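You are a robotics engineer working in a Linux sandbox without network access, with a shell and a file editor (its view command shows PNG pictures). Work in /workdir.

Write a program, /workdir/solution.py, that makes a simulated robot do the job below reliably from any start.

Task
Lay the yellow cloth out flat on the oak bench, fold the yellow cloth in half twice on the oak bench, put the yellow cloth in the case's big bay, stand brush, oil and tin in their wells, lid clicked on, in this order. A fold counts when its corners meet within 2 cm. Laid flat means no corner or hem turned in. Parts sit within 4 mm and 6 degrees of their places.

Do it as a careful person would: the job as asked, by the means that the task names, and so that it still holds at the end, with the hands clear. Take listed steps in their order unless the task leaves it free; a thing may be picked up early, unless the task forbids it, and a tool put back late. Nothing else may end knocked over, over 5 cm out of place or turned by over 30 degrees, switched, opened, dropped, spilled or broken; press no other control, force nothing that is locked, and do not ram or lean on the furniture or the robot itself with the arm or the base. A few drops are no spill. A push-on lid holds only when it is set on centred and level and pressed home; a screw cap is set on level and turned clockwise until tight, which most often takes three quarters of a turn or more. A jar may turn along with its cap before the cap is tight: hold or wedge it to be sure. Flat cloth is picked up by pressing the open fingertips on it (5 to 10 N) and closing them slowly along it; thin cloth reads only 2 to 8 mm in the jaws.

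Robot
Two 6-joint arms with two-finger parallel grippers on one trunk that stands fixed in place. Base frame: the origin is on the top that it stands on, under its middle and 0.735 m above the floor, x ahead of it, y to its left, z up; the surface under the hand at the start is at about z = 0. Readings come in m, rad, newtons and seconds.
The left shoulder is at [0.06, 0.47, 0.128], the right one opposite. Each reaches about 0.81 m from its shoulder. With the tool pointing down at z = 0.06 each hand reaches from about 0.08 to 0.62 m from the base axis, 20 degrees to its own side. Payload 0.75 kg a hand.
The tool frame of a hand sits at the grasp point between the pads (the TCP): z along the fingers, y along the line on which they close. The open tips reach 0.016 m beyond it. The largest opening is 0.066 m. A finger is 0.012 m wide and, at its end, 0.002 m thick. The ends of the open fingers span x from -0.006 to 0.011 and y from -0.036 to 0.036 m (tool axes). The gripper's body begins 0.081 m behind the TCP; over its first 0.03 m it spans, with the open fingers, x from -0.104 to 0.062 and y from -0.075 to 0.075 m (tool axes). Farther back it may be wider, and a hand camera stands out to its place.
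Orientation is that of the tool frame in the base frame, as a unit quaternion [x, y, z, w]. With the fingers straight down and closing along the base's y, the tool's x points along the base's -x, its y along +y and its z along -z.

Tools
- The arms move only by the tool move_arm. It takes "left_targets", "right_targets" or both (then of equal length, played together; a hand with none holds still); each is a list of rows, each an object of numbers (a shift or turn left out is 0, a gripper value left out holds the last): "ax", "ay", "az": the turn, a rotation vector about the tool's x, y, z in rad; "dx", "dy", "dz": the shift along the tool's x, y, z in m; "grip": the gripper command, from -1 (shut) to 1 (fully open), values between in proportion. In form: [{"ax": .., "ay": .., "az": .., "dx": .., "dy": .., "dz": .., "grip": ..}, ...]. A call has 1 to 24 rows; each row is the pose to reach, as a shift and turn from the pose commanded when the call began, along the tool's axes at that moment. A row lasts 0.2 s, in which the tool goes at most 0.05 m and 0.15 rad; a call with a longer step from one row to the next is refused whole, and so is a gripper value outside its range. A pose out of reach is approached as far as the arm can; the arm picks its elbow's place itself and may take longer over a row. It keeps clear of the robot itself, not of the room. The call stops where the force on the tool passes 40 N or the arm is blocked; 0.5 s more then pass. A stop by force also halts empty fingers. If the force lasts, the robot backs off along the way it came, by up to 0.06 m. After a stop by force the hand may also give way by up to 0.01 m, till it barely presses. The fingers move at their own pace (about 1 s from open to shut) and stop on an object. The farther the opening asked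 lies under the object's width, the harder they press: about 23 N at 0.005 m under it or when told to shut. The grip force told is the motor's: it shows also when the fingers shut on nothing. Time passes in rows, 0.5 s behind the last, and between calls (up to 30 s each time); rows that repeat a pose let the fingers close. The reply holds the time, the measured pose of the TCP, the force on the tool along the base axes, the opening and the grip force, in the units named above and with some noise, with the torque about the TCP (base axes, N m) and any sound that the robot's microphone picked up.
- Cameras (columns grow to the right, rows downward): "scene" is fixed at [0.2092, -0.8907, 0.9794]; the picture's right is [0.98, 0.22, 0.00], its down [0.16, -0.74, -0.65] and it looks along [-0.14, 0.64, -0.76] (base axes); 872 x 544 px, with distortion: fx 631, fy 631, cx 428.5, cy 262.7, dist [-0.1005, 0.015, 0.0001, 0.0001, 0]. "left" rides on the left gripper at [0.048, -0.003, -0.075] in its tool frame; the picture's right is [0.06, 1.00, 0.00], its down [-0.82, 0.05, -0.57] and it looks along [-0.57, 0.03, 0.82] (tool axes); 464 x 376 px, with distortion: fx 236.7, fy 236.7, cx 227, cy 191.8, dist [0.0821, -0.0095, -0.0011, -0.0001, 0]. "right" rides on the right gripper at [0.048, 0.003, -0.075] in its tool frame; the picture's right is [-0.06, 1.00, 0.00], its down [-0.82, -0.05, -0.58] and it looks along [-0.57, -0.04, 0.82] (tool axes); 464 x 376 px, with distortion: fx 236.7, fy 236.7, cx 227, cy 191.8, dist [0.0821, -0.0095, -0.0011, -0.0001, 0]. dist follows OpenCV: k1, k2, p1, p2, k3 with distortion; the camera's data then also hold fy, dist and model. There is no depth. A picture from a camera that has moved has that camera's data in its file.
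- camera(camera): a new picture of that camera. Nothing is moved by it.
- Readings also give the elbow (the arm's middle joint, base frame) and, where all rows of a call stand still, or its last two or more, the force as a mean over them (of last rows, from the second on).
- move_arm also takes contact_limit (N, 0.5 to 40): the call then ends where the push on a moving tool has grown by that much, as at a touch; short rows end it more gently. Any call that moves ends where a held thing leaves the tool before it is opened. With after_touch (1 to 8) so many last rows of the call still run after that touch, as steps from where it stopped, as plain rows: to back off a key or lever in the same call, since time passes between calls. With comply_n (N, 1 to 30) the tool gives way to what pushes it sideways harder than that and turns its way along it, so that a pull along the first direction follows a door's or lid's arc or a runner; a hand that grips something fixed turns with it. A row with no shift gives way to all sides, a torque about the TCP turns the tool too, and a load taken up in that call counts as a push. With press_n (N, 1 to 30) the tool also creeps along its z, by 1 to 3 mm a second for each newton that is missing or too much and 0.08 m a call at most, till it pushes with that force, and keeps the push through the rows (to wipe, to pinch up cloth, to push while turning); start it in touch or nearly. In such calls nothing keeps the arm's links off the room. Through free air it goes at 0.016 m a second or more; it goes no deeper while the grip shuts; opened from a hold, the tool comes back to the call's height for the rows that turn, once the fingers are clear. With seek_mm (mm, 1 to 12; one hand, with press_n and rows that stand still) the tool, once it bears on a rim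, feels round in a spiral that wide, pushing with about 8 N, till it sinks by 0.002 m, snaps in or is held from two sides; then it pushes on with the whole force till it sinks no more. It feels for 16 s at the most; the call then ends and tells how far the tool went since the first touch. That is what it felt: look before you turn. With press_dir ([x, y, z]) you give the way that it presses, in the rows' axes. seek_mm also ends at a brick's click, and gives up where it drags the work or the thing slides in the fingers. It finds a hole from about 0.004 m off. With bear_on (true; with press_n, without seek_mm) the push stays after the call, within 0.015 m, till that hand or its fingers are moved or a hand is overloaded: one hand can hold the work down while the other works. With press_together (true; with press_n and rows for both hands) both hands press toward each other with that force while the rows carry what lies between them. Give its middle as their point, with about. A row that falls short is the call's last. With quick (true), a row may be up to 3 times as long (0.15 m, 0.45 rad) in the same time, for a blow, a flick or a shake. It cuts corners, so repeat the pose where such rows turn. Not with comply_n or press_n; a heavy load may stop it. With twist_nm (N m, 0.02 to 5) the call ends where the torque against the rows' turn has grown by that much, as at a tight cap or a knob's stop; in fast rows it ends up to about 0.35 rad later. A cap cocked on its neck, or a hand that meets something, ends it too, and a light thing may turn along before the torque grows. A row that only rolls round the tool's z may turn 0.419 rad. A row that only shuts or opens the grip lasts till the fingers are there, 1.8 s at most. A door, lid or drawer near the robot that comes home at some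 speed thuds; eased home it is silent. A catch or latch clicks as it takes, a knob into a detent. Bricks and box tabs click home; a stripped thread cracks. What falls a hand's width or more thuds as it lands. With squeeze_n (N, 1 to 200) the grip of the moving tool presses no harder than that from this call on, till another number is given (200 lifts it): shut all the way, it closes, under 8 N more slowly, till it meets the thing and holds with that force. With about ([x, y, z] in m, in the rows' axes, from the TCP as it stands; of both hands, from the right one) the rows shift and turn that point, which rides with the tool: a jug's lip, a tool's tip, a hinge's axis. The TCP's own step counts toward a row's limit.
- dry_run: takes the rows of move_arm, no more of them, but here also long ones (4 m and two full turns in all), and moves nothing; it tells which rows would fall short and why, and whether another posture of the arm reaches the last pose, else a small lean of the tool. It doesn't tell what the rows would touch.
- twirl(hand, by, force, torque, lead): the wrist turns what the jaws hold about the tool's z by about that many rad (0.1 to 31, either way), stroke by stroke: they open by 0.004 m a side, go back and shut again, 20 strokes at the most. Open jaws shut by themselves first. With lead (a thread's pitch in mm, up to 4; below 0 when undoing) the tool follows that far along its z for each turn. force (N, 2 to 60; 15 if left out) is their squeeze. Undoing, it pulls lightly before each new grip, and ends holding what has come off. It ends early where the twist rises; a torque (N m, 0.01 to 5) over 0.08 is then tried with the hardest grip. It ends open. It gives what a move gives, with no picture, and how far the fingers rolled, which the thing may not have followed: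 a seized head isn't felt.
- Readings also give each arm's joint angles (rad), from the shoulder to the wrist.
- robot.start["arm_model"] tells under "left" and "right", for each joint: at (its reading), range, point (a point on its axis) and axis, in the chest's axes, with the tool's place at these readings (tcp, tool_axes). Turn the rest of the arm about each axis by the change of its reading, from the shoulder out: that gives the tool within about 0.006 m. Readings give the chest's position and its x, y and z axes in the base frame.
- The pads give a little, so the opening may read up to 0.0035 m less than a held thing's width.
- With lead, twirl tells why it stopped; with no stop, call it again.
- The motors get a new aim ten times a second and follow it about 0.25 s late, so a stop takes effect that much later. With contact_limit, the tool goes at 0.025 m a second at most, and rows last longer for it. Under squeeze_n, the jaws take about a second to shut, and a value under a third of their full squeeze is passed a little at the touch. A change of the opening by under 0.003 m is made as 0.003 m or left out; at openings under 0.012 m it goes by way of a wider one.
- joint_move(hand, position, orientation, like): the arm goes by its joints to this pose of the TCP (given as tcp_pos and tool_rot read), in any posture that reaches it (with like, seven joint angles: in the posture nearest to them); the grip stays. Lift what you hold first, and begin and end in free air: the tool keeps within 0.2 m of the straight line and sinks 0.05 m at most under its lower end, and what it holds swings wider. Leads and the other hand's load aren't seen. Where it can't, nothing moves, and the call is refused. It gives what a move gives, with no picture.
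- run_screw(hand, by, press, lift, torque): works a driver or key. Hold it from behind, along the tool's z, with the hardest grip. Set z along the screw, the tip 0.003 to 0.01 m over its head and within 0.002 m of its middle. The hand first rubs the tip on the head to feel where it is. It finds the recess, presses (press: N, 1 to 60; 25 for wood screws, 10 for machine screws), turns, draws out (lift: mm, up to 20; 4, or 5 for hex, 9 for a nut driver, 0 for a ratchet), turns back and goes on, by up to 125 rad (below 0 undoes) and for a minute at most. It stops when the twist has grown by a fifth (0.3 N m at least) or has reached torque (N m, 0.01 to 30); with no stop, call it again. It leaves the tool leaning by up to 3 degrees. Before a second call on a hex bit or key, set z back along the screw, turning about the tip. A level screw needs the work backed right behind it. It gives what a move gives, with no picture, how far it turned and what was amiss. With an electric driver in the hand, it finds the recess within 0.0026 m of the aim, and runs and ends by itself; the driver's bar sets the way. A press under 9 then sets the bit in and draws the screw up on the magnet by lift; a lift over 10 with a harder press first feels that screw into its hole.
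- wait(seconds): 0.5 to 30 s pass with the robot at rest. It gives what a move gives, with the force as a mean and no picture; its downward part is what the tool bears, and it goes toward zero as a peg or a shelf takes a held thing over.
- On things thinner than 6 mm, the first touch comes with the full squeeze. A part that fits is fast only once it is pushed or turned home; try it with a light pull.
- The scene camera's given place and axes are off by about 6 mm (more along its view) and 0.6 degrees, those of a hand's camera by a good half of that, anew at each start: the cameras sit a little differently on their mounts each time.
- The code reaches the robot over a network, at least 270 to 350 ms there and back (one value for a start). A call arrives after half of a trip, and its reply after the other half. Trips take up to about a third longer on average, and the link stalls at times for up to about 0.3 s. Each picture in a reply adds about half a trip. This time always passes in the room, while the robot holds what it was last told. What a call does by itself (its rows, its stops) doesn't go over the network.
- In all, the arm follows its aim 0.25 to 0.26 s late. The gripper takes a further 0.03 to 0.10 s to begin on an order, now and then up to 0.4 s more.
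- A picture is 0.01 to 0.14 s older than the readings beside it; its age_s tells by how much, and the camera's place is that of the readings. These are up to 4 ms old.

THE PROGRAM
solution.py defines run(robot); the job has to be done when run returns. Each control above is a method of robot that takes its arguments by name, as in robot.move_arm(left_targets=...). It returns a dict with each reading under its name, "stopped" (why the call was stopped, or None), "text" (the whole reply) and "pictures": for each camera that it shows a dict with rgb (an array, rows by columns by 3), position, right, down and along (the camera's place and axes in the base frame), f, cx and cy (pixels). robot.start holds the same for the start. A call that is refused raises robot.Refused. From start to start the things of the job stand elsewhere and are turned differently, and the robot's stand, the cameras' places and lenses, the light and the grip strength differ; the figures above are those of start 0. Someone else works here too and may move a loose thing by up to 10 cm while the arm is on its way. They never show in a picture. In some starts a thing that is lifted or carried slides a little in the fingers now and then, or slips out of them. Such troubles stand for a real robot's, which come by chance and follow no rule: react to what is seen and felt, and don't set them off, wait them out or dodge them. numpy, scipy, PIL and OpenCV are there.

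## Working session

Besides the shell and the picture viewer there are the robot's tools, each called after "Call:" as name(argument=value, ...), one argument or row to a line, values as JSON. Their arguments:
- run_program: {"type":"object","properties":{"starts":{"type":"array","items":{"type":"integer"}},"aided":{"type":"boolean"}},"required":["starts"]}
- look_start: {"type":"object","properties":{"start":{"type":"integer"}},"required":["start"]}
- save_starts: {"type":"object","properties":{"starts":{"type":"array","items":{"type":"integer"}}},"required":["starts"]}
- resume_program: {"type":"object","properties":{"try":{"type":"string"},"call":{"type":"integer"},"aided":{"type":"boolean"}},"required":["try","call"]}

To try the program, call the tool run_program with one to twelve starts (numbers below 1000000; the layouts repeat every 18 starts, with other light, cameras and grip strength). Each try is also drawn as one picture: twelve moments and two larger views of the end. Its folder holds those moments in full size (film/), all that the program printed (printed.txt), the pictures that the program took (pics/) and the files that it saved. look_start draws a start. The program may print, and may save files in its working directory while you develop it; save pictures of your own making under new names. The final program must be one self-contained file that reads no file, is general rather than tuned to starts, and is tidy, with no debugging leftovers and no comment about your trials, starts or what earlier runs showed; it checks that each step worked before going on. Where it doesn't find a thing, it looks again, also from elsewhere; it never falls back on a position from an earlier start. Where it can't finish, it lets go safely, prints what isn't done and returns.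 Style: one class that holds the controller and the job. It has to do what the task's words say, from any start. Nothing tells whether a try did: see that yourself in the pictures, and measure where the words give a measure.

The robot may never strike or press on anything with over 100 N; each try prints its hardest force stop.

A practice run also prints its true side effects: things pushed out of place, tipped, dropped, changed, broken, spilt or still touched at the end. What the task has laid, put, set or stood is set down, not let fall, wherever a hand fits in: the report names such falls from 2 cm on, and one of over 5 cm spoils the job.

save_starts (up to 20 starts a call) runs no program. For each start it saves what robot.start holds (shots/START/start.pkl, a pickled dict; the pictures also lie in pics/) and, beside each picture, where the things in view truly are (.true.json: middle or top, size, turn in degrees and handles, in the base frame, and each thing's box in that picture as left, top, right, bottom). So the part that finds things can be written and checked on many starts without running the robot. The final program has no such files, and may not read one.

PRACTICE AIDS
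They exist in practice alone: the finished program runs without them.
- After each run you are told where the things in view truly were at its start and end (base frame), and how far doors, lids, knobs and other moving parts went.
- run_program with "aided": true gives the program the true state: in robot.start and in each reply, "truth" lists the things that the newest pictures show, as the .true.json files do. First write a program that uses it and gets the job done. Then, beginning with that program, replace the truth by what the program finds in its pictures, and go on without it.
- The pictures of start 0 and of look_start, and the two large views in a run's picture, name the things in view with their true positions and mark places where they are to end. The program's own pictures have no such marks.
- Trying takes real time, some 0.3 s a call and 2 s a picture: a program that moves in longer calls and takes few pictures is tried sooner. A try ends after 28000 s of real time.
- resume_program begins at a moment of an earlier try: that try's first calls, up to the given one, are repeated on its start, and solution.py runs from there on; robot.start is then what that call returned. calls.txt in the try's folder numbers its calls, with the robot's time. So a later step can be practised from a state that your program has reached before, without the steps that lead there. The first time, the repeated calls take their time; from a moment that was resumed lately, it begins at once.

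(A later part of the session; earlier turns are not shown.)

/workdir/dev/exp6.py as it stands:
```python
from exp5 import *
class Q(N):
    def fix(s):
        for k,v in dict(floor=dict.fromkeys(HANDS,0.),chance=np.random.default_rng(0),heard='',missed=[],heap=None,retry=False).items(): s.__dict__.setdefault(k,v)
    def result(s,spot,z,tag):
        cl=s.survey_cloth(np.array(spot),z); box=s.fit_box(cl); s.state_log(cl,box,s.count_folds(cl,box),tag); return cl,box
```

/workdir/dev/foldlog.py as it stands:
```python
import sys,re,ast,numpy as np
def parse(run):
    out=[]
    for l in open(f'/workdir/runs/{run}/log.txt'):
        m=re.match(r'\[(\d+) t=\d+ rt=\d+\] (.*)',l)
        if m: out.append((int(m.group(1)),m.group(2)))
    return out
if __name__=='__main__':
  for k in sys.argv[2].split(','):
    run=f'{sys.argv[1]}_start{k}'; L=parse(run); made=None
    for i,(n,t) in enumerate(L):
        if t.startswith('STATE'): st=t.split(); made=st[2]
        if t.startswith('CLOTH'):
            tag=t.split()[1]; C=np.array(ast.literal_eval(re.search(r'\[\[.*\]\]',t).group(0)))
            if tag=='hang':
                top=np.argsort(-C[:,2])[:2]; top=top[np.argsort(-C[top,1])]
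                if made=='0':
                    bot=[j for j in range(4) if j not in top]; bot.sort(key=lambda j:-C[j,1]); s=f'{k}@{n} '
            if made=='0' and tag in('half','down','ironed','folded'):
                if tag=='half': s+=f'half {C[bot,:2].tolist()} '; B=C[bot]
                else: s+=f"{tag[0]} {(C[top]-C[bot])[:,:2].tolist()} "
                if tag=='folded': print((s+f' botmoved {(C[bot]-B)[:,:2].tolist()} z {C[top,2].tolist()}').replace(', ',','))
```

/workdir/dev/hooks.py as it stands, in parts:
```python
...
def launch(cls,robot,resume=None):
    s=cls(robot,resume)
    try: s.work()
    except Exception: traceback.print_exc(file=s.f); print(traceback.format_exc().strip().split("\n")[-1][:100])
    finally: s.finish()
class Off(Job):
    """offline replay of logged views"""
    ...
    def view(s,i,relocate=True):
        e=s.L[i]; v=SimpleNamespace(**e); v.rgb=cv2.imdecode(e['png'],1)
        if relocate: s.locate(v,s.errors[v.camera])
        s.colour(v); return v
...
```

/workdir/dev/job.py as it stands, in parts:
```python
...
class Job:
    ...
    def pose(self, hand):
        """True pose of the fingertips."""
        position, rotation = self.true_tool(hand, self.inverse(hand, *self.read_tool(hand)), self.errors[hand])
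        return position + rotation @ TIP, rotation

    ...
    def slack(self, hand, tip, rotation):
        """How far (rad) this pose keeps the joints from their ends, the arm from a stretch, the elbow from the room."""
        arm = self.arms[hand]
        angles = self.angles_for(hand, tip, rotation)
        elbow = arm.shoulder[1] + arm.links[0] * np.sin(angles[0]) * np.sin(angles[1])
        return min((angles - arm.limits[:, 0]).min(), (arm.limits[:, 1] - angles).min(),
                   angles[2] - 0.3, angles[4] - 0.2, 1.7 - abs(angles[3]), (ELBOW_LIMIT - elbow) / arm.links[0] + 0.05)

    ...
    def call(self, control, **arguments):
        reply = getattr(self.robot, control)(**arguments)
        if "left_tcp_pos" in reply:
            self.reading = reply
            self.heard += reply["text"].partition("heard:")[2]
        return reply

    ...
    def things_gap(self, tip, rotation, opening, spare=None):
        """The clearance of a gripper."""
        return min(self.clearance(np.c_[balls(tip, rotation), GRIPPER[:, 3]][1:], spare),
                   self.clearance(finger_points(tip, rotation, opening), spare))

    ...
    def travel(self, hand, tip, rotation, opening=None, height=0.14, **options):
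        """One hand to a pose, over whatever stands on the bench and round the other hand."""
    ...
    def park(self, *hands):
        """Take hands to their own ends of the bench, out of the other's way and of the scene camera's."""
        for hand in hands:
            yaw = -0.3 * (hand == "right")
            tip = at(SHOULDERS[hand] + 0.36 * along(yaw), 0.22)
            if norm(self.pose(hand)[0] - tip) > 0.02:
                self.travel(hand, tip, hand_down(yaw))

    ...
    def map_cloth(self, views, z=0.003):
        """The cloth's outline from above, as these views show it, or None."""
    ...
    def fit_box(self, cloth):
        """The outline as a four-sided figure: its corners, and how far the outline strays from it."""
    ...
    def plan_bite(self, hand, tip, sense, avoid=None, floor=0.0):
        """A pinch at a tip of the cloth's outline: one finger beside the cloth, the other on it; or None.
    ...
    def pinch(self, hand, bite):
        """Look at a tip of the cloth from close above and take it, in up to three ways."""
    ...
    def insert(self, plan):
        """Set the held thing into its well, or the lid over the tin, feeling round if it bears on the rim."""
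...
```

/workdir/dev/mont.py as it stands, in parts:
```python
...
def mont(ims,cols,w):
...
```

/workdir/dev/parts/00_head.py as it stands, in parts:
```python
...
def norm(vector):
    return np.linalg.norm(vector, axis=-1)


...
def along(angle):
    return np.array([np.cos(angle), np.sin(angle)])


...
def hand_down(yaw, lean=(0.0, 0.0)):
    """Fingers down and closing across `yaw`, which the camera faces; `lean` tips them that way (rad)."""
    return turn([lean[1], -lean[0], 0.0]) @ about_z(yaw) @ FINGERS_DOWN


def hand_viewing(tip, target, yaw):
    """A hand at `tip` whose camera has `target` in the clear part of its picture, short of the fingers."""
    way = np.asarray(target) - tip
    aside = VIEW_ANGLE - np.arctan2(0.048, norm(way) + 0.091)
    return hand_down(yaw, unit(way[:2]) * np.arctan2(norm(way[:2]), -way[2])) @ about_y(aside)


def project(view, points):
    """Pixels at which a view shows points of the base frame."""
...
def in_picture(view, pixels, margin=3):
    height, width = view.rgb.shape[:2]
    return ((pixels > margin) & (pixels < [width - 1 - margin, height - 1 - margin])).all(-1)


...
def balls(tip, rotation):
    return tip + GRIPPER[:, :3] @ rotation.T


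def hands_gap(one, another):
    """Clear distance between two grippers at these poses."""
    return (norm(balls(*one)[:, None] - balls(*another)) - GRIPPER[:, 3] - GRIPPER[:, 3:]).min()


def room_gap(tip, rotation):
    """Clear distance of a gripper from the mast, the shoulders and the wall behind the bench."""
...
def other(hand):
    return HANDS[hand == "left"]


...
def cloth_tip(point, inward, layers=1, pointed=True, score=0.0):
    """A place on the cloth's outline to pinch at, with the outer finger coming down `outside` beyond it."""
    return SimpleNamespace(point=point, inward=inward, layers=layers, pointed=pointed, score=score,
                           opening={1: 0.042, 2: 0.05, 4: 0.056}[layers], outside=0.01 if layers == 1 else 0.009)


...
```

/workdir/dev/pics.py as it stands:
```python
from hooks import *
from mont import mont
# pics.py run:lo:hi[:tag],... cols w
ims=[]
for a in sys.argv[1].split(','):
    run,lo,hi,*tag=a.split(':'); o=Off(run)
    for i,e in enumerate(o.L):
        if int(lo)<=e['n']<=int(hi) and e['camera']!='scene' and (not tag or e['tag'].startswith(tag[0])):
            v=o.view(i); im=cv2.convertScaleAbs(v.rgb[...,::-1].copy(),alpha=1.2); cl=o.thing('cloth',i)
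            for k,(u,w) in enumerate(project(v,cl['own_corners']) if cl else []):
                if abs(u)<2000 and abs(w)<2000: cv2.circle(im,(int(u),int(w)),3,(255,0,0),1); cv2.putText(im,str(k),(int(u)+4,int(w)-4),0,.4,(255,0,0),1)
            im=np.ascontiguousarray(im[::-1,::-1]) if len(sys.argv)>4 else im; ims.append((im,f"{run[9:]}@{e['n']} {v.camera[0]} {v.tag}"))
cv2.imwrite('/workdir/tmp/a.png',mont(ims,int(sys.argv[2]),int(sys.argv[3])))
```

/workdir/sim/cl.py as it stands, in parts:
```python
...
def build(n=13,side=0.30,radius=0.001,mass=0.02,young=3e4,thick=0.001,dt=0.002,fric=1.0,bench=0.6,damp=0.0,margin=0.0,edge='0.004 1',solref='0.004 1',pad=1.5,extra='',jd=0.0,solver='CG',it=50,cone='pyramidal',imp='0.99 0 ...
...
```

View /workdir/tmp/a.png

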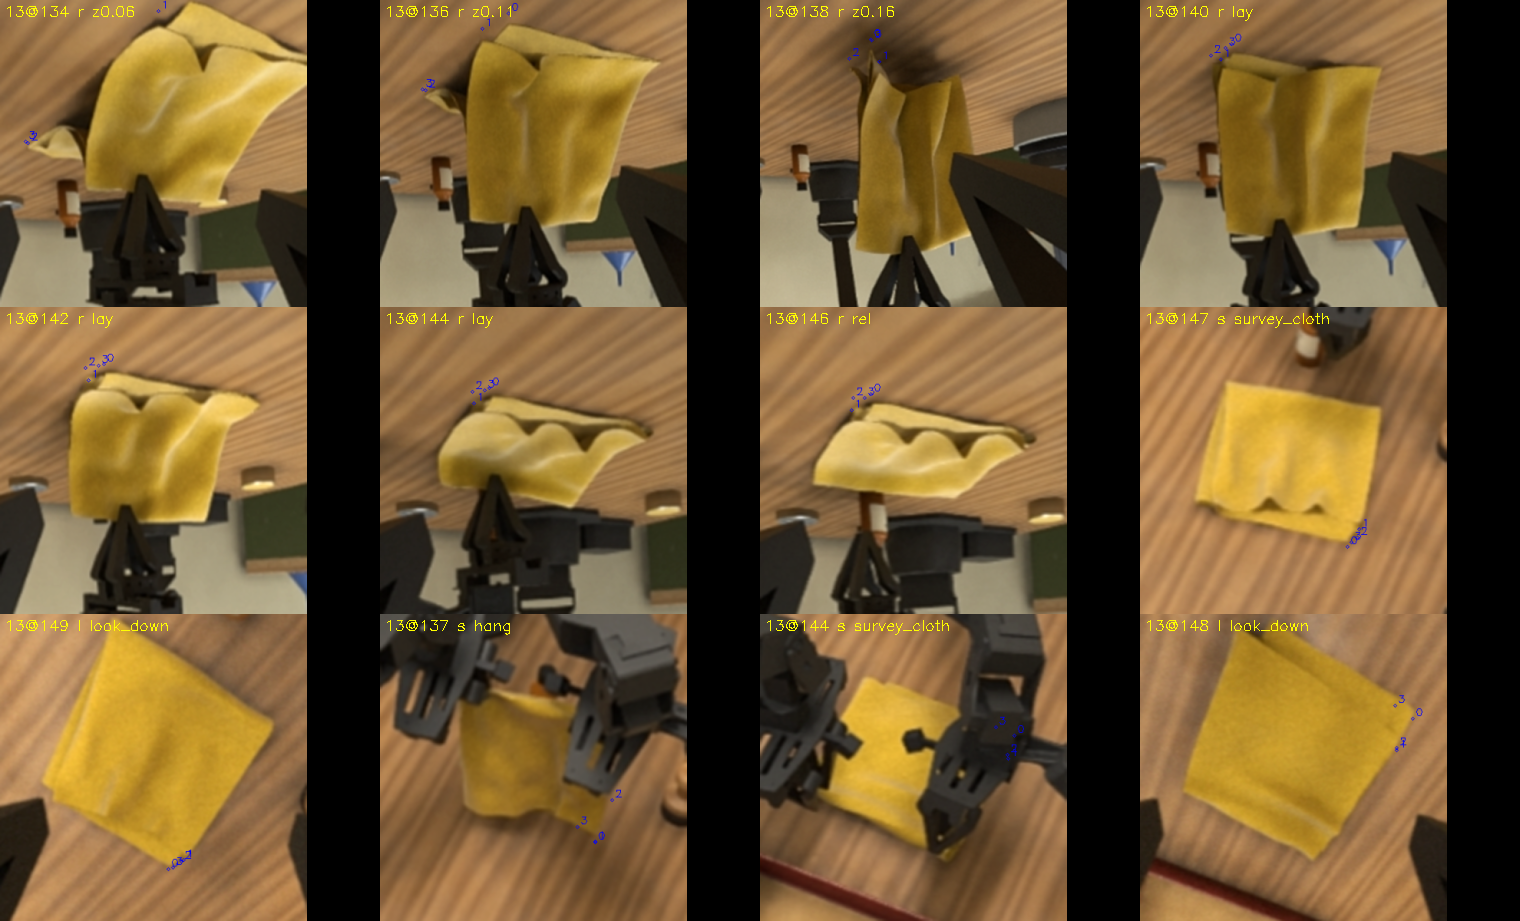

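```bash
cd /workdir/dev; cat ear.py; python3 summ.py 052 1,5,11,14 | cut -c1-150
```

```text
from hooks import *
from mont import mont
# crops round the true corners in hand-camera pictures
ims=[]
for a in sys.argv[1].split(','):
    run,c,lo,hi=a.split(':'); o=Off(run); c=int(c)
    for i,e in enumerate(o.L):
        if int(lo)<=e['n']<=int(hi) and e['camera']!='scene' and (e['tag']=='sight_tip' or len(sys.argv)>4):
            v=o.view(i); p=np.array(o.thing('cloth',i)['own_corners'][c]); u=project(v,p)
            if norm(p-v.pos)<(.2 if len(sys.argv)<5 else float(sys.argv[4])) and in_picture(v,u,20):
                im=cv2.resize(cv2.getRectSubPix(v.rgb[...,::-1].copy(),(150,150),tuple(map(float,u))),None,fx=2,fy=2,interpolation=cv2.INTER_CUBIC)
                im=cv2.convertScaleAbs(im,alpha=1.5); cv2.circle(im,(150,150),3,(255,0,0),1); ims.append((im,f"{run[9:]}@{e['n']} z{p[2]*1e3:.0f}"))
cv2.imwrite('/workdir/tmp/a.png',mont(ims,int(sys.argv[2]),int(sys.argv[3])))
== 1 
 @103 N/N 33%  > span208
 @135 N/N 91% [313,326,315,270]b26 [22,41,3,12] > span252
 @170 N/N 98% [313,308,315,316]b15 [9,3,30,5] > span277
 @206 N/N 99% [314,314,314,320]b12 [4,23,7,6] > span276
 @241 N/N 99% [317,310,316,313]b12 [6,5,28,3] > span279
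 @275 N/N 99% [312,314,314,316]b11 [6,26,7,6] > span245
 @310 N/N 98% [315,312,315,313]b17 [7,4,28,5] > span272
 @343 N/N 97% [314,315,312,315]b16 [5,27,6,7] > span276
 @376 N/N 98% [315,307,316,313]b11 [7,4,27,3] > span264
 @412 N/N 98% [315,312,310,318]b12 [10,5,25,7] > span257
 @444 N/N 98% [314,311,313,316]b10 [11,6,24,9] > span274
 @479 N/N 99% [313,314,312,318]b10 [11,6,25,5] > span259
 @511 N/N 98% [314,310,311,316]b13 [10,7,27,6] > span278
 @548 N/N 98% [313,313,311,315]b10 [5,8,26,4] > span291
== 5 
 @80 N/N 33%  > span341
 @118 N/N 50%  > span270
 @150 N/N 93% [312,280,315,315]b13 [1,1,15,9] > span282
 @183 N/N 97% [317,312,301,314]b16 [6,9,0,27] > span245
 @213 N/N 98% [313,310,312,315]b13 [6,13,13,26] > span283
 @249 N/N 98% [313,313,314,316]b8 [12,10,23,3] > span278
 @282 N/N 98% [311,317,308,315]b12 [12,2,24,3] > span284
 @318 N/N 98% [314,312,311,315]b9 [15,3,24,3] > span248 !right hand out of reach, appro
 @349 N/N 98% [309,317,317,312]b14 [16,6,23,2] > span275
 @385 N/N 99% [314,314,313,315]b13 [18,6,23,4] > span274
 @417 N/N 98% [313,317,307,316]b8 [13,5,24,2] > span277
 @452 N/N 98% [316,315,310,314]b9 [11,5,24,5] > span277
 @485 N/N 96% [311,317,302,316]b14 [11,3,25,5] > span273
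 @520 N/N 98% [314,315,309,314]b14 [17,3,26,6] > span243
== 11 
 @105 N/N 34%  > span205
 @139 N/N 88%  > span237
 @171 N/N 97% [311,307,311,313]b16 [10,5,33,8] > span273
 @204 N/N 97% [307,311,314,316]b10 [4,23,11,9] > span265
 @237 N/N 98% [315,303,312,316]b19 [9,4,29,5] > span266
 @270 N/N 99% [312,309,313,314]b17 [8,9,26,7] > span252
 @305 N/N 98% [312,311,314,313]b14 [6,9,21,5] > span270
 @338 N/N 100% [311,315,317,313]b10 [5,20,7,6] > span272
 @371 N/N 98% [315,308,312,315]b14 [8,4,26,6] > span270
 @404 N/N 98% [314,309,315,316]b10 [7,8,23,6] > span248
 @436 N/N 97% [316,307,312,313]b18 [8,5,31,4] > span269
 @469 N/N 97% [314,310,315,314]b13 [9,9,27,6] > span244
 @502 N/N 98% [314,310,312,315]b23 [8,8,33,7] > span265
 @537 N/N 97% [308,312,316,312]b15 [8,28,9,7] > span276
== 14  !left hand out of reach, approa
 @72 N/N 30%  > span270
 @119 N/N 84%  > span275
 @153 0/N 98% [317,311,314,313]b5 [4,9,3,6] > hang half folded[9, 12]
 @187 N/1 48% [318,134,330,156]b4 [1,1,6,9] > span271
 @221 N/N 96% [305,318,313,316]b16 [8,10,29,14] > span276
 @254 N/N 98% [313,318,310,317]b12 [18,8,21,8] > span264
 @289 N/N 98% [313,320,308,316]b9 [11,6,23,8] > span263
 @324 N/N 98% [317,317,312,316]b10 [16,4,25,4] > span248
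 @355 N/N 98% [311,318,316,316]b13 [15,8,30,5] > span266
 @388 N/N 98% [315,316,315,317]b16 [25,6,27,4] > span280
 @421 N/N 97% [314,318,306,315]b17 [13,6,27,4] > span263
 @454 N/N 97% [318,317,308,316]b19 [27,5,26,4] > span258
 @489 N/N 98% [315,317,311,316]b15 [27,8,23,5] > span250
 @524 N/N 98% [314,316,314,313]b13 [26,6,21,3] > span265
```

```bash
cd /workdir/dev; python3 - <<'E'
from hooks import *
from mont import mont
ims=[]
for run,ns in (('052_start1',(135,170,206,241)),('052_start5',(150,183,213,249)),('052_start11',(171,204,237,270)),('052_start14',(187,221,254,421))):
    o=Off(run)
    for n in ns:
        m=[m for m in o.maps if o.L[m['views'][-1]]['n']==n][0]
        vs=[o.view(i) for i in m['views']]; cl=o.map_cloth(vs); b=o.fit_box(cl); k=b.blunt.argmax(); T=m['truth']; j=norm(T[:,:2]-b.corners[k]).argmin()
        print(run,n,'corner',j,(T[j]*1e3).round(),'ideal',(b.corners[k]*1e3).round(),'in by',round(norm(T[j,:2]-b.corners[k])*1e3))
        v=min([v for v in vs[1:] if in_picture(v,project(v,T[j]),15)] or vs,key=lambda v:norm(v.pos-T[j])); u=project(v,T[j])
        im=cv2.resize(cv2.getRectSubPix(v.rgb[...,::-1].copy(),(80,80),tuple(map(float,u))),None,fx=4,fy=4,interpolation=cv2.INTER_CUBIC); im=cv2.convertScaleAbs(im,alpha=1.2); cv2.circle(im,(160,160),3,(255,0,0),1); ims.append((im,f'{run[9:]}@{n} c{j} z{T[j,2]*1e3:.0f}'))
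cv2.imwrite('/workdir/tmp/a.png',mont(ims,8,200))
E
```

```text
052_start1 135 corner 1 [ 405. -116.    1.] ideal [ 444. -162.] in by 60
052_start1 170 corner 1 [455. -97.   1.] ideal [ 496. -126.] in by 51
052_start1 206 corner 1 [ 392. -104.    1.] ideal [ 415. -127.] in by 33
052_start1 241 corner 1 [486. -83.   1.] ideal [ 520. -113.] in by 45
052_start5 150 corner 1 [477. -77.   1.] ideal [ 524. -110.] in by 57
052_start5 183 corner 1 [397. 168.   1.] ideal [435. 196.] in by 47
052_start5 213 corner 1 [460. 192.   1.] ideal [499. 214.] in by 45
052_start5 249 corner 1 [424. 164.   1.] ideal [456. 178.] in by 35
052_start11 171 corner 1 [455. -91.   2.] ideal [ 495. -126.] in by 53
052_start11 204 corner 1 [411. -90.   1.] ideal [ 431. -108.] in by 27
052_start11 237 corner 1 [492. -79.   2.] ideal [ 518. -110.] in by 41
052_start11 270 corner 1 [417. -80.   1.] ideal [ 437. -110.] in by 36
052_start14 187 corner 3 [325. 280.   7.] ideal [328. 290.] in by 11
052_start14 221 corner 3 [499. 193.   1.] ideal [516. 211.] in by 25
052_start14 254 corner 3 [425. 187.   1.] ideal [437. 200.] in by 18
052_start14 421 corner 3 [500. 173.   1.] ideal [528. 198.] in by 38
```

View /workdir/tmp/a.png

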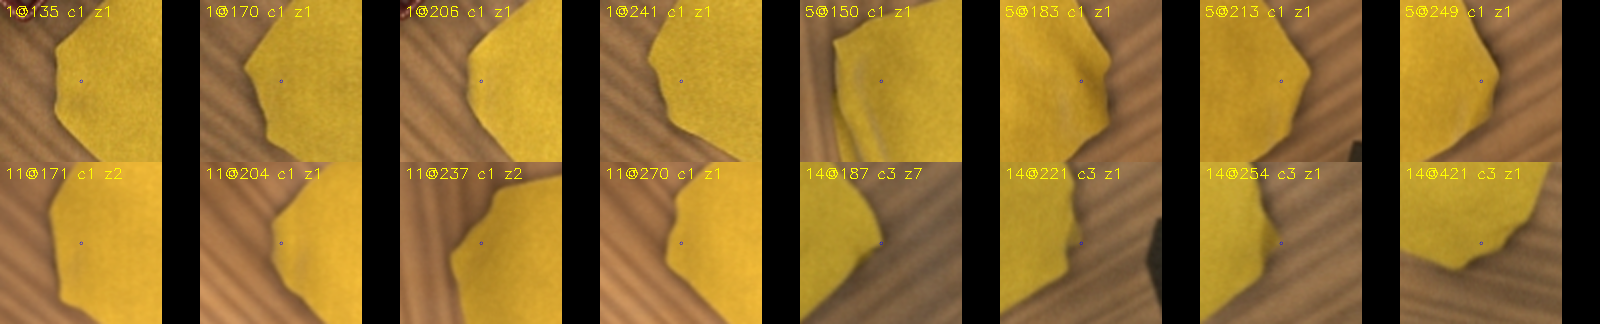

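```bash
cd /workdir/runs; for k in 1 5 11; do echo == $k; grep -h "CLOTH span" 052_start$k/log.txt | cut -d']' -f2- | cut -c8-130 | head -7; done; ls ../sim; grep -n "flexcomp\|elasticity\|edge \|contact " ../sim/*.py | head
```

```text
== 1
span 0.208 0.0018 0.0018 [[354, -27, 311], [344, -115, 48], [377, 169, 49], [348, 152, 333]] 0.13 0.346
span 0.252 0.0018 0.0028 [[231, -114, 68], [220, -106, 330], [229, 172, 357], [218, 170, 62]] 0.16 0.357
span 0.277 0.0018 0.0018 [[348, -95, 336], [346, -95, 80], [380, 195, 54], [349, 184, 334]] 0.15 0.347
span 0.276 0.0018 0.0018 [[173, -126, 85], [241, -81, 334], [226, 187, 360], [199, 176, 61]] 0.19 0.36
span 0.279 0.0018 0.0018 [[348, -96, 338], [342, -86, 88], [400, 193, 57], [350, 186, 339]] 0.15 0.351
span 0.245 0.0018 0.0018 [[211, -131, 63], [203, -107, 340], [225, 170, 359], [165, 163, 62]] 0.15 0.359
span 0.272 0.0018 0.0018 [[360, -109, 348], [348, -100, 84], [404, 188, 58], [351, 184, 337]] 0.14 0.352
== 5
span 0.341 0.0016 0.0016 [[349, 50, 101], [321, -154, 299], [351, -11, 180], [347, 221, 354]] 0.22 0.354
span 0.270 0.0015 0.0022 [[220, 184, 362], [204, -85, 317], [201, -142, 117], [190, 158, 68]] 0.17 0.362
span 0.282 0.0016 0.0018 [[340, 190, 364], [329, 184, 80], [390, -100, 65], [343, -90, 336]] 0.16 0.364
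span 0.245 0.0016 0.0016 [[178, 228, 69], [201, 197, 328], [220, -77, 355], [212, -74, 56]] 0.16 0.356
span 0.283 0.0011 0.0018 [[342, 196, 352], [334, 176, 68], [384, -106, 62], [341, -89, 333]] 0.14 0.352
span 0.278 0.0018 0.0016 [[181, 236, 92], [230, 178, 337], [219, -94, 359], [205, -60, 54]] 0.17 0.359
span 0.284 0.0016 0.0018 [[339, 193, 351], [340, 165, 72], [377, -119, 65], [335, -86, 334]] 0.15 0.351
== 11
span 0.205 0.0017 0.002 [[349, -41, 280], [358, -100, 174], [376, 139, 46], [354, 149, 331]] 0.16 0.352
span 0.237 0.0017 0.0017 [[221, -111, 45], [224, -98, 313], [234, 168, 357], [220, 186, 63]] 0.12 0.357
span 0.273 0.0017 0.0017 [[349, -99, 336], [334, -96, 78], [388, 189, 56], [354, 183, 338]] 0.15 0.349
span 0.265 0.0017 0.002 [[165, -131, 89], [245, -77, 335], [236, 182, 361], [215, 167, 60]] 0.18 0.361
span 0.266 0.0017 0.0017 [[358, -109, 347], [346, -88, 82], [404, 186, 54], [357, 183, 335]] 0.15 0.351
span 0.252 0.0017 0.0017 [[223, -119, 58], [228, -104, 331], [233, 176, 359], [173, 172, 62]] 0.14 0.359
span 0.270 0.0017 0.0017 [[357, -110, 344], [345, -94, 76], [396, 193, 53], [355, 184, 336]] 0.14 0.349
a1.py
a2.py
cl.py
s.py
../sim/cl.py:17:    <flexcomp name="c" type="grid" count="{n} {n} 1" spacing="{side/(n-1)} {side/(n-1)} 0.01" pos="0 0 {radius+0.001}" dim="2" radius="{radius}" mass="{mass}">
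../sim/cl.py:18:      <edge equality="true" damping="{damp}" solref="{edge}" solimp="0.99 0.99 0.001"/><elasticity young="{young}" poisson="0" thickness="{thick}" elastic2d="bend" {extra}/>
../sim/cl.py:19:      <contact selfcollide="auto" internal="false" condim="3" friction="{fric}" solref="{solref}" solimp="{imp}" margin="{margin}"/></flexcomp></worldbody>
```

```bash
cd /workdir/sim; cat cl.py; sed -n 1,60p a2.py; python3 -c "import mujoco; print(mujoco.__version__)"
```

```text
# my own rough cloth + two floating grippers, for trying motions
import mujoco, numpy as np, cv2, time
from scipy.spatial.transform import Rotation as Rot
def build(n=13,side=0.30,radius=0.001,mass=0.02,young=3e4,thick=0.001,dt=0.002,fric=1.0,bench=0.6,damp=0.0,margin=0.0,edge='0.004 1',solref='0.004 1',pad=1.5,extra='',jd=0.0,solver='CG',it=50,cone='pyramidal',imp='0.99 0.999 0.001',arm=0.0,ratio=1):
    v=[]
    for x,y,z in [(.005,0,0),(-.005,0,0),(.005,.002,0),(-.005,.002,0),(.005,0,.036),(-.011,0,.036),(.005,.0255,.021),(-.008,.0255,.021),(.005,.04,.036),(-.011,.04,.036)]: v.append((x,y,z))
    mesh=lambda sg:' '.join(f'{x} {sg*y} {z}' for x,y,z in v)
    hands=''
    for h in 'LR':
        hands+=f'''<body name="m{h}" mocap="true" pos="0 {0.5 if h=='L' else -0.5} 0.3"/>
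        <body name="h{h}" pos="0 {0.5 if h=='L' else -0.5} 0.3" gravcomp="1"><freejoint/><inertial pos="0 0 0" mass="0.5" diaginertia="0.003 0.003 0.003"/>
         <body gravcomp="1"><joint name="a{h}" type="slide" axis="0 1 0" range="0 0.033" damping="30" armature="0.1"/><geom name="a{h}" type="mesh" mesh="fa" mass="0.02" friction="{pad}" solref="{solref}" solimp="{imp}" condim="3"/></body>
         <body gravcomp="1"><joint name="b{h}" type="slide" axis="0 -1 0" range="0 0.033" damping="30" armature="0.1"/><geom name="b{h}" type="mesh" mesh="fb" mass="0.02" friction="{pad}" solref="{solref}" solimp="{imp}" condim="3"/></body></body>'''
    xml=f'''<mujoco><option timestep="{dt}" integrator="implicitfast" solver="{solver}" iterations="{it}" tolerance="1e-7" cone="{cone}" impratio="{ratio}" jacobian="sparse"/><size memory="100M"/>
    <asset><mesh name="fa" vertex="{mesh(1)}"/><mesh name="fb" vertex="{mesh(-1)}"/></asset>
    <worldbody><geom name="bench" type="plane" size="1 1 .1" friction="{bench}" priority="1" solref="{solref}" solimp="{imp}"/>{hands}
    <flexcomp name="c" type="grid" count="{n} {n} 1" spacing="{side/(n-1)} {side/(n-1)} 0.01" pos="0 0 {radius+0.001}" dim="2" radius="{radius}" mass="{mass}">
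      <edge equality="true" damping="{damp}" solref="{edge}" solimp="0.99 0.99 0.001"/><elasticity young="{young}" poisson="0" thickness="{thick}" elastic2d="bend" {extra}/>
      <contact selfcollide="auto" internal="false" condim="3" friction="{fric}" solref="{solref}" solimp="{imp}" margin="{margin}"/></flexcomp></worldbody>
    <equality>{''.join(f'<weld body1="m{h}" body2="h{h}" solref="0.04 1"/><joint joint1="a{h}" joint2="b{h}" solref="0.004 1"/>' for h in 'LR')}</equality>
    <actuator>{''.join(f'<position joint="{j}{h}" kp="3000" forcerange="-12 12"/>' for h in 'LR' for j in 'ab')}</actuator></mujoco>'''
    m=mujoco.MjModel.from_xml_string(xml); m.dof_damping[16:]=jd; m.dof_armature[16:]=arm; mujoco.mj_setConst(m,mujoco.MjData(m))
    return m
if __name__=='__main__':
    m=build(); d=mujoco.MjData(m); t=time.time()
    for i in range(500): mujoco.mj_step(m,d)
    print(time.time()-t,d.ncon,d.flexvert_xpos[[0,12,156,168]],m.nv)
from s import *
import sys
s=S(**eval(sys.argv[1])); t=time.time(); C=s.C(); p=C[3][:2]; a=2.36; e=along(a); w=.042; R=hd(a+np.pi/2); deep=float(sys.argv[2])
sn=lambda tag:s.snap(tag+' %.1f z%.1f'%(s.open('R')*1e3,s.d.qpos[11]*1e3),c=at(p+.025*e,.02),span=.12,az=a+np.pi/2,el=.25,W=300)
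s.jump('R',at(p+(w/2-.01)*e,.02),R,w); s.go({'R':(at(p+(w/2-.01)*e,-deep),)},.05); s.run({},.2); sn('')
for u in (.3,.5,.7,.85,1): s.run({'R':(at(p+(w/2*(1+u)-.01)*e,-deep),None,w*(1-u))},.3); sn(str(u))
s.run({},.3); sn('hold'); s.go({'R':(at(p+.032*e,.03),)}); sn('up'); print(mm(s.C()[3]),s.open('R'),time.time()-t); sheet(s.ims)
3.10.0
```

```bash
cd /workdir/sim; cat > ear.py <<'E'
import numpy as np, mujoco, sys, time
from cl import build
m=build(young=float(sys.argv[1]),jd=2e-4,dt=0.002); d=mujoco.MjData(m); mujoco.mj_forward(m,d)
X0=d.flexvert_xpos.copy(); el=m.flex_elem.reshape(-1,3)
cs=[c for c in (0,12,156,168)]; deg={c:int((el==c).sum()) for c in cs}; print(deg)
c=[k for k in cs if deg[k]==1][0]
adr=[m.jnt_qposadr[m.body_jntadr[b]] for b in m.flex_vertbodyid]; dof=[m.jnt_dofadr[m.body_jntadr[b]] for b in m.flex_vertbodyid]
inw=-np.sign(X0[c,:2]); rng=np.random.default_rng(0)
loc=lambda X:(X[:,:2]-X0[c,:2])*inw
far=np.flatnonzero(loc(X0).max(1)>0.12)
m.opt.gravity[:]=[*(-inw*6.9),0]
for trial in range(14):
    mujoco.mj_resetData(m,d); X=X0.copy(); X[:,2]+=.2
    a=rng.uniform(.3,1.27); n=np.array([np.cos(a),np.sin(a)]); cut=rng.uniform(.018,.04)
    L=loc(X0); s=cut-L@n; f=s>0; X[f,:2]+=(2*s[f,None]*n)*inw; X[f,2]+=rng.normal(0,.002,f.sum())
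    for i in range(169): d.qpos[adr[i]:adr[i]+3]=X[i]-X0[i]
    for t in range(1200):
        mujoco.mj_step(m,d)
        for i in far: d.qpos[adr[i]:adr[i]+3]=[0,0,.2]; d.qvel[dof[i]:dof[i]+3]=0
    Y=d.flexvert_xpos; near=np.flatnonzero(L.sum(1)<.052); P=np.c_[loc(Y),Y[:,2]-.201]*1e3
    print(trial,round(a,2),round(cut,3),'tip',P[c].round(), '' if np.linalg.norm(P[c])<10 else {tuple((L[i]/.025).round().astype(int).tolist()):P[i].round().tolist() for i in near},flush=True)
E
timeout 300 python3 ear.py 3e4
```

```text
{0: 2, 12: 1, 156: 1, 168: 2}
0 0.92 0.024 tip [-0. -0.  0.] 
1 1.19 0.031 tip [-0. -0.  3.] 
2 1.13 0.019 tip [-0. -0.  0.] 
3 1.14 0.03 tip [-0. -0.  3.] 
4 0.95 0.032 tip [-0. -0.  6.] 
5 0.96 0.032 tip [-0. -0.  3.] 
6 0.81 0.025 tip [ 0.  0. -6.] 
7 0.65 0.031 tip [-0. -0. -0.] 
8 1.16 0.023 tip [-0. -0.  1.] 
9 0.53 0.037 tip [-0. -0.  4.] 
10 0.52 0.019 tip [-0. -0.  0.] 
11 0.39 0.031 tip [-0. -0. -2.] 
12 0.4 0.032 tip [-0. -0.  4.] 
13 1.22 0.028 tip [-0. -0. -1.] 
```

```bash
cd /workdir/sim; sed -e 's/^    L=loc(X0); s=cut.*/    L=loc(X0); f=L.sum(1)<.052; X[f,:2]=X0[c,:2]+inw*(.035+rng.normal(0,.014,(f.sum(),2))); X[f,2]+=rng.normal(0,.008,f.sum())/' -e 's/range(14)/range(24)/' -e 's/range(1200)/range(900)/' ear.py > ear2.py; timeout 500 python3 ear2.py 3e4
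```

```text
{0: 2, 12: 1, 156: 1, 168: 2}
0 0.92 0.024 tip [112. 170. -41.] {(0, 2): [61.0, 236.0, 3.0], (0, 1): [72.0, 163.0, -35.0], (0, 0): [112.0, 170.0, -41.0], (1, 1): [81.0, 208.0, -44.0], (1, 0): [105.0, 218.0, -23.0], (2, 0): [50.0, 188.0, 5.0]}
1 0.33 0.021 tip [-0. -0.  0.] 
2 0.85 0.025 tip [ 87. 197. -13.] {(0, 2): [36.0, 84.0, 16.0], (0, 1): [32.0, 127.0, -2.0], (0, 0): [87.0, 197.0, -13.0], (1, 1): [118.0, 87.0, 19.0], (1, 0): [122.0, 174.0, -12.0], (2, 0): [86.0, 188.0, -69.0]}
3 0.69 0.022 tip [ 0. -0.  3.] 
4 0.81 0.035 tip [-0. -0.  4.] 
5 1.08 0.038 tip [125. 116.  -9.] {(0, 2): [126.0, 171.0, 24.0], (0, 1): [95.0, 140.0, -2.0], (0, 0): [125.0, 116.0, -9.0], (1, 1): [40.0, 90.0, 52.0], (1, 0): [62.0, 90.0, 3.0], (2, 0): [57.0, 171.0, 24.0]}
6 1.24 0.03 tip [  1.   1. -13.] {(0, 2): [-0.0, 50.0, -4.0], (0, 1): [0.0, 25.0, -8.0], (0, 0): [1.0, 1.0, -13.0], (1, 1): [25.0, 25.0, -5.0], (1, 0): [25.0, 0.0, -9.0], (2, 0): [50.0, 0.0, -6.0]}
7 0.44 0.027 tip [-0. -0.  3.] 
8 1.25 0.035 tip [-0. -0. -2.] 
9 0.95 0.034 tip [ 1.  0. 13.] {(0, 2): [0.0, 50.0, 7.0], (0, 1): [0.0, 25.0, 9.0], (0, 0): [1.0, 0.0, 13.0], (1, 1): [25.0, 25.0, 6.0], (1, 0): [25.0, 0.0, 8.0], (2, 0): [50.0, -0.0, 5.0]}
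10 0.49 0.031 tip [-0. -0. -1.] 
11 0.92 0.029 tip [  1.   0. -12.] {(0, 2): [0.0, 50.0, -5.0], (0, 1): [0.0, 25.0, -8.0], (0, 0): [1.0, 0.0, -12.0], (1, 1): [25.0, 25.0, -4.0], (1, 0): [25.0, 0.0, -7.0], (2, 0): [50.0, -0.0, -4.0]}
12 0.88 0.032 tip [  3.   3. -25.] {(0, 2): [1.0, 51.0, -10.0], (0, 1): [1.0, 26.0, -15.0], (0, 0): [3.0, 3.0, -25.0], (1, 1): [25.0, 25.0, -9.0], (1, 0): [26.0, 1.0, -15.0], (2, 0): [51.0, 1.0, -10.0]}
13 0.7 0.03 tip [-0. -0.  1.] 
14 0.98 0.024 tip [-0. -0.  6.] 
15 1.1 0.03 tip [-0. -0.  1.] 
16 0.95 0.026 tip [ 0.  0. 11.] {(0, 2): [-0.0, 50.0, 3.0], (0, 1): [0.0, 25.0, 7.0], (0, 0): [0.0, 0.0, 11.0], (1, 1): [25.0, 25.0, 5.0], (1, 0): [25.0, 0.0, 8.0], (2, 0): [50.0, 0.0, 6.0]}
17 0.86 0.027 tip [190. 151.  23.] {(0, 2): [144.0, 153.0, 12.0], (0, 1): [174.0, 168.0, -34.0], (0, 0): [190.0, 151.0, 23.0], (1, 1): [181.0, 149.0, 44.0], (1, 0): [200.0, 192.0, 35.0], (2, 0): [133.0, 151.0, 25.0]}
18 1.25 0.02 tip [-0. -0. -1.] 
19 1.1 0.033 tip [-0. -0. -4.] 
20 0.47 0.031 tip [-0. -0.  0.] 
21 0.41 0.032 tip [144.  72.  57.] {(0, 2): [158.0, 114.0, 5.0], (0, 1): [179.0, 94.0, 20.0], (0, 0): [144.0, 72.0, 57.0], (1, 1): [111.0, 103.0, 39.0], (1, 0): [162.0, 37.0, 27.0], (2, 0): [132.0, 69.0, 30.0]}
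22 0.55 0.021 tip [-0. -0.  6.] 
23 0.79 0.036 tip [  1.   1. -14.] {(0, 2): [0.0, 50.0, -4.0], (0, 1): [0.0, 25.0, -8.0], (0, 0): [1.0, 1.0, -14.0], (1, 1): [25.0, 25.0, -4.0], (1, 0): [26.0, 1.0, -9.0], (2, 0): [50.0, -0.0, -4.0]}
```

```bash
cd /workdir/dev; grep -n "def look\|def park\|def locate\|def colour\|def ground\|def from_case" -A14 parts/20_calib.py parts/50_things_see.py | cut -d- -f3- | head -110; cat tq.py; cat mont.py | head -20; grep "CLOTH survey" ../runs/052_start1/log.txt | sed -n 3p
```

```text
parts/20_calib.py:3:    def look(self, camera):
        """A new view: the picture, its colours against those of the bench, and the camera's true pose."""
        picture = self.call("camera", camera=camera)["pictures"][camera]
        return self.make_view(camera, picture)

    def make_view(self, camera, picture):
        axes = np.column_stack([picture["right"], picture["down"], picture["along"]])
        view = SimpleNamespace(
            camera=camera, rgb=np.asarray(picture["rgb"]), dist=np.array(picture.get("dist", np.zeros(5)), float),
            lens=np.array([[picture["f"], 0, picture["cx"]], [0, picture.get("fy", picture["f"]), picture["cy"]],
                           [0, 0, 1]], float),
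            given=(np.array(picture["position"], float), turn(turn_of(axes))))
        if camera in HANDS:
            offset, mount = self.arms[camera].mount
            rotation = view.given[1] @ mount.T

parts/20_calib.py:24:    def locate(self, view, errors):
        """Set a view's camera pose for these calibration errors."""
        if view.camera in HANDS:
            offset, mount = self.arms[view.camera].mount
            view.tool = position, rotation = self.true_tool(view.camera, view.angles, errors)
            view.pos = position + rotation @ (offset + errors[12:15])
            view.rot = rotation @ turn(errors[9:12]) @ mount
        else:
            view.pos, view.rot = view.given[0] + errors[3:], turn(errors[:3]) @ view.given[1]

parts/20_calib.py:34:    def colour(self, view):
        """Add maps of brightness, redness and yellowness relative to the bench's wood, and of the robot."""
        smooth = cv2.GaussianBlur(view.rgb.astype(np.float32), (0, 0), 0.7)
        red, green, blue = np.moveaxis(np.log(smooth + 6), -1, 0)
        fingers = self.finger_mask(view) if view.camera in HANDS else np.zeros(red.shape, np.uint8)
        view.fingers, view.tones = fingers, {}
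        bench = project(view, grid((0.0, 0.55), (-0.5, 0.55), 0.005, 0.0).reshape(-1, 3))
        bench = bench[in_picture(view, bench) & (sample(fingers, bench) == 0)]
        tones = np.c_[sample(red - green, bench), sample(green - blue, bench), sample(green, bench)]
        if view.camera not in self.wood:
            self.wood[view.camera] = np.median(tones[(tones[:, 0] > 0.15) & (tones[:, 1] < 0.75)], axis=0)
        wood = self.wood[view.camera].copy()
        tones = tones[(np.abs(tones[:, :2] - wood[:2]) < [0.08, 0.12]).all(1)]
        if len(tones) > 50:
            wood[2] = np.median(tones[:, 2])

parts/20_calib.py:72:    def from_case(self, points, case=None):
        """Base-frame position of points given in the case's frame."""
        x, y, yaw = self.case if case is None else case
        return np.asarray(points) @ about_z(yaw).T + [x, y, 0.0]

    def case_edges(self, view):
        """Borders of the case's red parts as this view sees them, in the case's frame."""
        eye = (view.pos - at(self.case, 0.0)) @ about_z(self.case[2])
        long, wide = CASE_HALF
        inner_long, inner_wide = long - CASE_WALL, wide - CASE_WALL
        edges = []
        for side in (1, -1):
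            z = 0.0 if side * eye[0] > long else CASE_RIM
            edges.append(edge_line([side * long, -0.1, z], [side * long, 0.1, z], [side, 0, 0], 20))
            z = 0.0 if side * eye[1] > wide else CASE_RIM

parts/20_calib.py:274:    def park(self, *hands):
        """Take hands to their own ends of the bench, out of the other's way and of the scene camera's."""
        for hand in hands:
            yaw = -0.3 * (hand == "right")
            tip = at(SHOULDERS[hand] + 0.36 * along(yaw), 0.22)
            if norm(self.pose(hand)[0] - tip) > 0.02:
                self.travel(hand, tip, hand_down(yaw))


parts/50_things_see.py:55:    def ground(self, points):
        """Height of what a thing would stand on at these points."""
        local = (points - at(self.case, 0.0)) @ about_z(self.case[2])
        return np.where((np.abs(local[..., :2]) < CASE_HALF).all(-1), CASE_BLOCK, 0.0)

    def sight(self, view, name, near, reach, least=0.45):
        """Where a view shows a thing standing within `reach` of `near`, or None."""
        feet = around(near, reach, 0.003)
        feet[:, 2] = self.ground(feet)
        free = (np.abs(feet[:, :2] - BENCH_MIDDLE) < BENCH_HALF).all(1) & (norm(feet[:, :2]) > MAST_RADIUS)
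        for known in set(self.feet) - {name}:
            if (known, name) != ("tin", "lid") or known not in self.packed:
                free &= norm((feet - self.feet[known])[:, :2]) > THINGS[known].radius + 0.008
        foot = self.match(view, THINGS[name].rims, feet[free], least)
        if foot is None and name in self.feet:

parts/50_things_see.py:73:    def look_beside(self, hand, spot, yaw):
        """A close view that slants down on a spot, from as near to this yaw as the hand can take it; or None."""
        for shift, back in product((0.0, 0.4, -0.4, 0.8, -0.8, 1.3, -1.3, 1.9, -1.9, 2.5, -2.5), (0.03, 0.08)):
            tip = at(spot[:2] - back * along(yaw + shift), 0.075 + back)
            pose = (tip, hand_viewing(tip, at(spot, 0.0), yaw + shift))
            if self.slack(hand, *pose) > 0.05 and room_gap(*pose) > 0.01:
                self.make_room(other(hand), pose)
                self.travel(hand, *pose, OPEN, height=0.11)
                return self.look(hand)
        return None

    def confirm(self, name, foot):
        """Look closely, from two sides if need be, where a thing seems to be; notes its place if it is there."""
        hand = "left" if foot[1] > -0.03 else "right"
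        for shift in (0.0, 1.1 if hand == "left" else -1.1):
import sys; sys.path.insert(0,'/workdir/dev'); sys.path.insert(0,'/workdir')
from fake import *
import solution
os.chdir('/workdir/tmp')
E=solution.Exp
E.calibrate_on=lambda s,h,L:[s.aim(h,*x) for x in L]
E.cal=E.calibrate
E.ck=lambda s,t="":0
E.sight_tip=lambda s,h,b:b.point
import re
F=Fake(int(sys.argv[1]) if len(sys.argv)>1 else 13); m=re.search(r"'(/workdir/runs/.*pkl)'",open('/workdir/solution.py').read())
if m:
    r=pickle.load(open(m[1],'rb'))['reading']; F.r.update({k:v for k,v in r.items() if k not in('text','stopped','pictures')}); F.start.update(F.r)
solution.run(F)
L=open('log.txt').read().split('\n'); print('\n'.join(l[:200] for l in L if 'tight' in l or 'Error' in l or 'File' in l or 'PLAN' in l)); print(L[-2])
import sys,pickle,cv2,numpy as np
def mont(ims,cols,w):
    out=[]
    h=int(w*376/464)
    for im,t in ims:
        s=min(w/im.shape[1],h/im.shape[0]); r=cv2.resize(im,None,fx=s,fy=s,interpolation=cv2.INTER_AREA if s<1 else cv2.INTER_CUBIC)
        c=np.zeros((h,w,3),np.uint8); c[:min(h,r.shape[0]),:min(w,r.shape[1])]=r[:h,:w]
        cv2.putText(c,t,(4,16),0,0.5,(0,255,255),1); out.append(c)
    while len(out)%cols: out.append(np.zeros_like(out[0]))
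    return np.vstack([np.hstack(out[i:i+cols]) for i in range(0,len(out),cols)])
def proj(p,X):
    d=np.array(X)-p['position']; x=d@p['right']/(d@p['along']); y=d@p['down']/(d@p['along'])
    return p['f']*x+p['cx'],p['f']*y+p['cy']
if __name__=='__main__':
    L=pickle.load(open(sys.argv[1]+'/log.pkl','rb'))['log']
    idx=eval(sys.argv[2]) if len(sys.argv)>2 and sys.argv[2]!='all' else range(len(L))
    cols=int(sys.argv[3]) if len(sys.argv)>3 else 4; w=int(sys.argv[4]) if len(sys.argv)>4 else 400
    ims=[]
    for i in idx:
        if i>=len(L): break
[170 t=334 rt=606] CLOTH survey [[183, -123, 1], [455, -97, 1], [497, 183, 8], [186, 180, 1]] 0.98 0.011
```

```bash
cd /workdir/dev; cat > exp8.py <<'E'
from exp6 import *
class R8(Q):
    def closeup(s,hand,target,angle,tag,dist=.05,elevs=(.3,.5,.7,.9,1.1)):
        """camera looks at target along heading angle"""
        target=np.array(target); there=s.pose(other(hand))
        for el in elevs:
            for da in (0,.25,-.25,.5,-.5):
                for flip in (0,np.pi):
                    tip=target-dist*at(np.cos(el)*along(angle+da),-np.sin(el))
                    R=hand_viewing(tip,target,angle+da+flip)
                    if s.slack(hand,tip,R)>.05 and room_gap(tip,R)>.01 and hands_gap((tip,R),there)>.012 and (balls(tip,R)[:,2]-GRIPPER[:,3])[1:].min()>.012 and s.things_gap(tip,R,OPEN)>.004:
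                        back=tip-.05*at(along(angle+da),-.6)
                        s.travel(hand,back,R,OPEN,height=.13); s.go(hand,(tip,R),step=.02); s.pic(hand,tag); s.back=(back,R); return True
        s.say('no closeup',tag); return False
E
cat > ../solution.py <<'E'
import sys; sys.path.insert(0,'/workdir/dev')
from exp8 import *
class Exp(R8):
    def work(s):
        s.fix(); s.heap=None; s.C('start'); s.park('left')
        if s.closeup('right',s.T()[1],1.6,'lying',.04,(.6,.8,1.)): s.go('right',s.back)
        h='right'
        b=s.plan_bite(h,cloth_tip(np.array([.405,-.124]),np.pi/2,1,False),-1) or s.plan_bite(h,cloth_tip(np.array([.405,-.124]),np.pi/2,1,False),1)
        s.say('yaw',b.yaw)
        if not s.pinch(h,b): return
        R=hand_down(b.yaw); P=np.array([.3,-.04,.19])
        s.go(h,(at(b.grip,.08),b.rotation),(P,R),step=.02); s.C('up')
        for a in (-1.2,-2.4):
            if s.closeup('left',s.T()[1],a,f'hang{a}'): s.go('left',s.back)
        s.call('wait',seconds=10); s.C('waited')
        for axis,amp in (('dy',.07),('dz',.07),('dx',.07)):
            rows=[{axis:amp*k} for k in (-1,0,-1,0,-1,0,0)] if axis=='dz' else [{axis:amp*k} for k in (1,-1,1,-1,1,0,0)]
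            s.go('left',(s.back[0]+[0,.1,.03],s.back[1]))
            s.call('move_arm',right_targets=rows,quick=True); s.call('wait',seconds=1); s.C('shaken '+axis)
        if s.closeup('left',s.T()[1],-1.2,'shaken'): s.go('left',s.back)
        s.ck('hung')
def run(robot): launch(Exp,robot,'/workdir/runs/052_start1/ck_170.pkl')
E
python3 tq.py 1; grep -n "closeup\|yaw" ../tmp/log.txt | head
```

```text
KeyError: 'dx'
  File "/workdir/dev/hooks.py", line 62, in launch
  File "/workdir/solution.py", line 19, in work
  File "/workdir/dev/hooks.py", line 17, in call
  File "/workdir/dev/job.py", line 405, in call
  File "/workdir/dev/fake.py", line 18, in move_arm
KeyError: 'dx'
[190 t=369 rt=0] END
3:[174 t=339 rt=0] yaw 2.220446049250313e-16
6:[178 t=352 rt=0] pinch right [ 0.405 -0.124] yaw 0.0 tilt -0.15 True 0.002
```

```bash
cd /workdir/dev; sed -i 's/s.call(.move_arm.,right_targets=rows,quick=True)/s.call("move_arm",right_targets=[{**dict.fromkeys(("dx","dy","dz","ax","ay","az"),0.),**r} for r in rows],quick=True)/' ../solution.py; python3 tq.py 1; grep -c closeup ../tmp/log.txt
```

```text
[201 t=382 rt=0] END
0
```

Call:
resume_program(
  try="052_start1",
  call=170,
  aided=true,
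)

```text
start 1: the program ran to its end; ended at 403 s after 29 calls; force stops 0; side effects: care cloth is still touched; picture: runs/067_start1/film.png
truly, at the start (base frame, m): yellow cloth middle [0.249, 0.031, 0.011], its own corners [[0.173, 0.045, 0.001], [0.193, -0.045, 0.001], [0.315, -0.023, 0.004], [0.277, 0.191, 0.001]], 33% lying open; oak bench top [0.225, 0.035, 0.0], turned -90.0 degrees; case's big bay top [0.287, -0.29, 0.005], turned -90.0 degrees; small wax tin middle [0.006, 0.218, 0.013], turned -139.0 degrees; small oil bottle middle [0.153, 0.14, 0.04], turned -56.0 degrees; round polish brush middle [0.242, 0.228, 0.032], turned -42.0 degrees; small wax tin lid middle [0.231, 0.431, 0.006], turned 65.0 degrees; small carton of corners middle [0.59, -0.481, 0.025], turned -86.0 degrees; small carton of zip pulls middle [0.59, -0.403, 0.029], turned -90.0 degrees; small carton of sliders middle [0.59, -0.325, 0.033], turned -93.0 degrees; care case middle [0.24, -0.29, 0.016], turned -90.0 degrees; small carton of toggles middle [0.59, 0.331, 0.025], turned -85.0 degrees; small carton of clasps middle [0.59, 0.409, 0.029], turned -93.0 degrees; small carton of strap ends middle [0.59, 0.487, 0.033], turned -91.0 degrees
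truly, at the end (base frame, m): yellow cloth middle [0.29, 0.04, 0.063], its own corners [[0.285, -0.014, 0.025], [0.304, -0.018, 0.178], [0.424, 0.027, 0.011], [0.195, 0.166, 0.001]], 41% lying open; oak bench top [0.225, 0.035, 0.0], turned -90.0 degrees; case's big bay top [0.287, -0.29, 0.005], turned -90.0 degrees; small wax tin middle [0.305, 0.499, 0.013], turned -27.0 degrees; round polish brush middle [0.33, 0.399, 0.032], turned -4.0 degrees; small wax tin lid middle [0.231, 0.431, 0.006], turned 65.0 degrees; care case middle [0.24, -0.29, 0.016], turned -90.0 degrees
```

```bash
cd /workdir/dev; grep -h "CLOTH\|closeup\|!\|pinch" ../runs/067_start1/log.txt | cut -c1-170; python3 pics.py 067_start1:170:210 3 500
```

```text
[170 t=334 rt=0] CLOTH start [[183, -123, 1], [455, -97, 1], [497, 183, 8], [186, 180, 1]] 0.98 0.011
[179 t=354 rt=32] pinch right [ 0.405 -0.126] yaw 0.0 tilt -0.15 True 0.0018
[180 t=358 rt=41] CLOTH up [[212, -135, 23], [308, -61, 150], [468, 71, 11], [193, 168, 1]] 0.57 0.191
[180 t=358 rt=41] no closeup hang-1.2
[185 t=377 rt=84] CLOTH waited [[252, -79, 8], [307, -61, 158], [464, 64, 11], [194, 167, 1]] 0.56 0.199
[187 t=380 rt=92]    ! ['right hand out of reach, approached as far as the arm can: row 1 (row 1: the arm is stretched; short by 0.018 m and 0.0 rad)']
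[188 t=381 rt=97] CLOTH shaken dy [[284, -15, 26], [302, -15, 177], [458, 51, 12], [195, 166, 1]] 0.47 0.214
[190 t=383 rt=104]    ! ['right hand out of reach, approached as far as the arm can: row 1 (row 1: the arm is stretched; short by 0.067 m and 0.0 rad)']
[191 t=385 rt=109] CLOTH shaken dz [[284, -16, 27], [301, -15, 178], [458, 51, 12], [195, 166, 1]] 0.46 0.214
[193 t=389 rt=123]    ! ['right hand out of reach, approached as far as the arm can: row 2 (row 2: the arm is stretched; short by 0.072 m and 0.0 rad)']
[194 t=391 rt=128] CLOTH shaken dx [[285, -15, 25], [303, -18, 178], [424, 27, 11], [195, 166, 1]] 0.41 0.215
```

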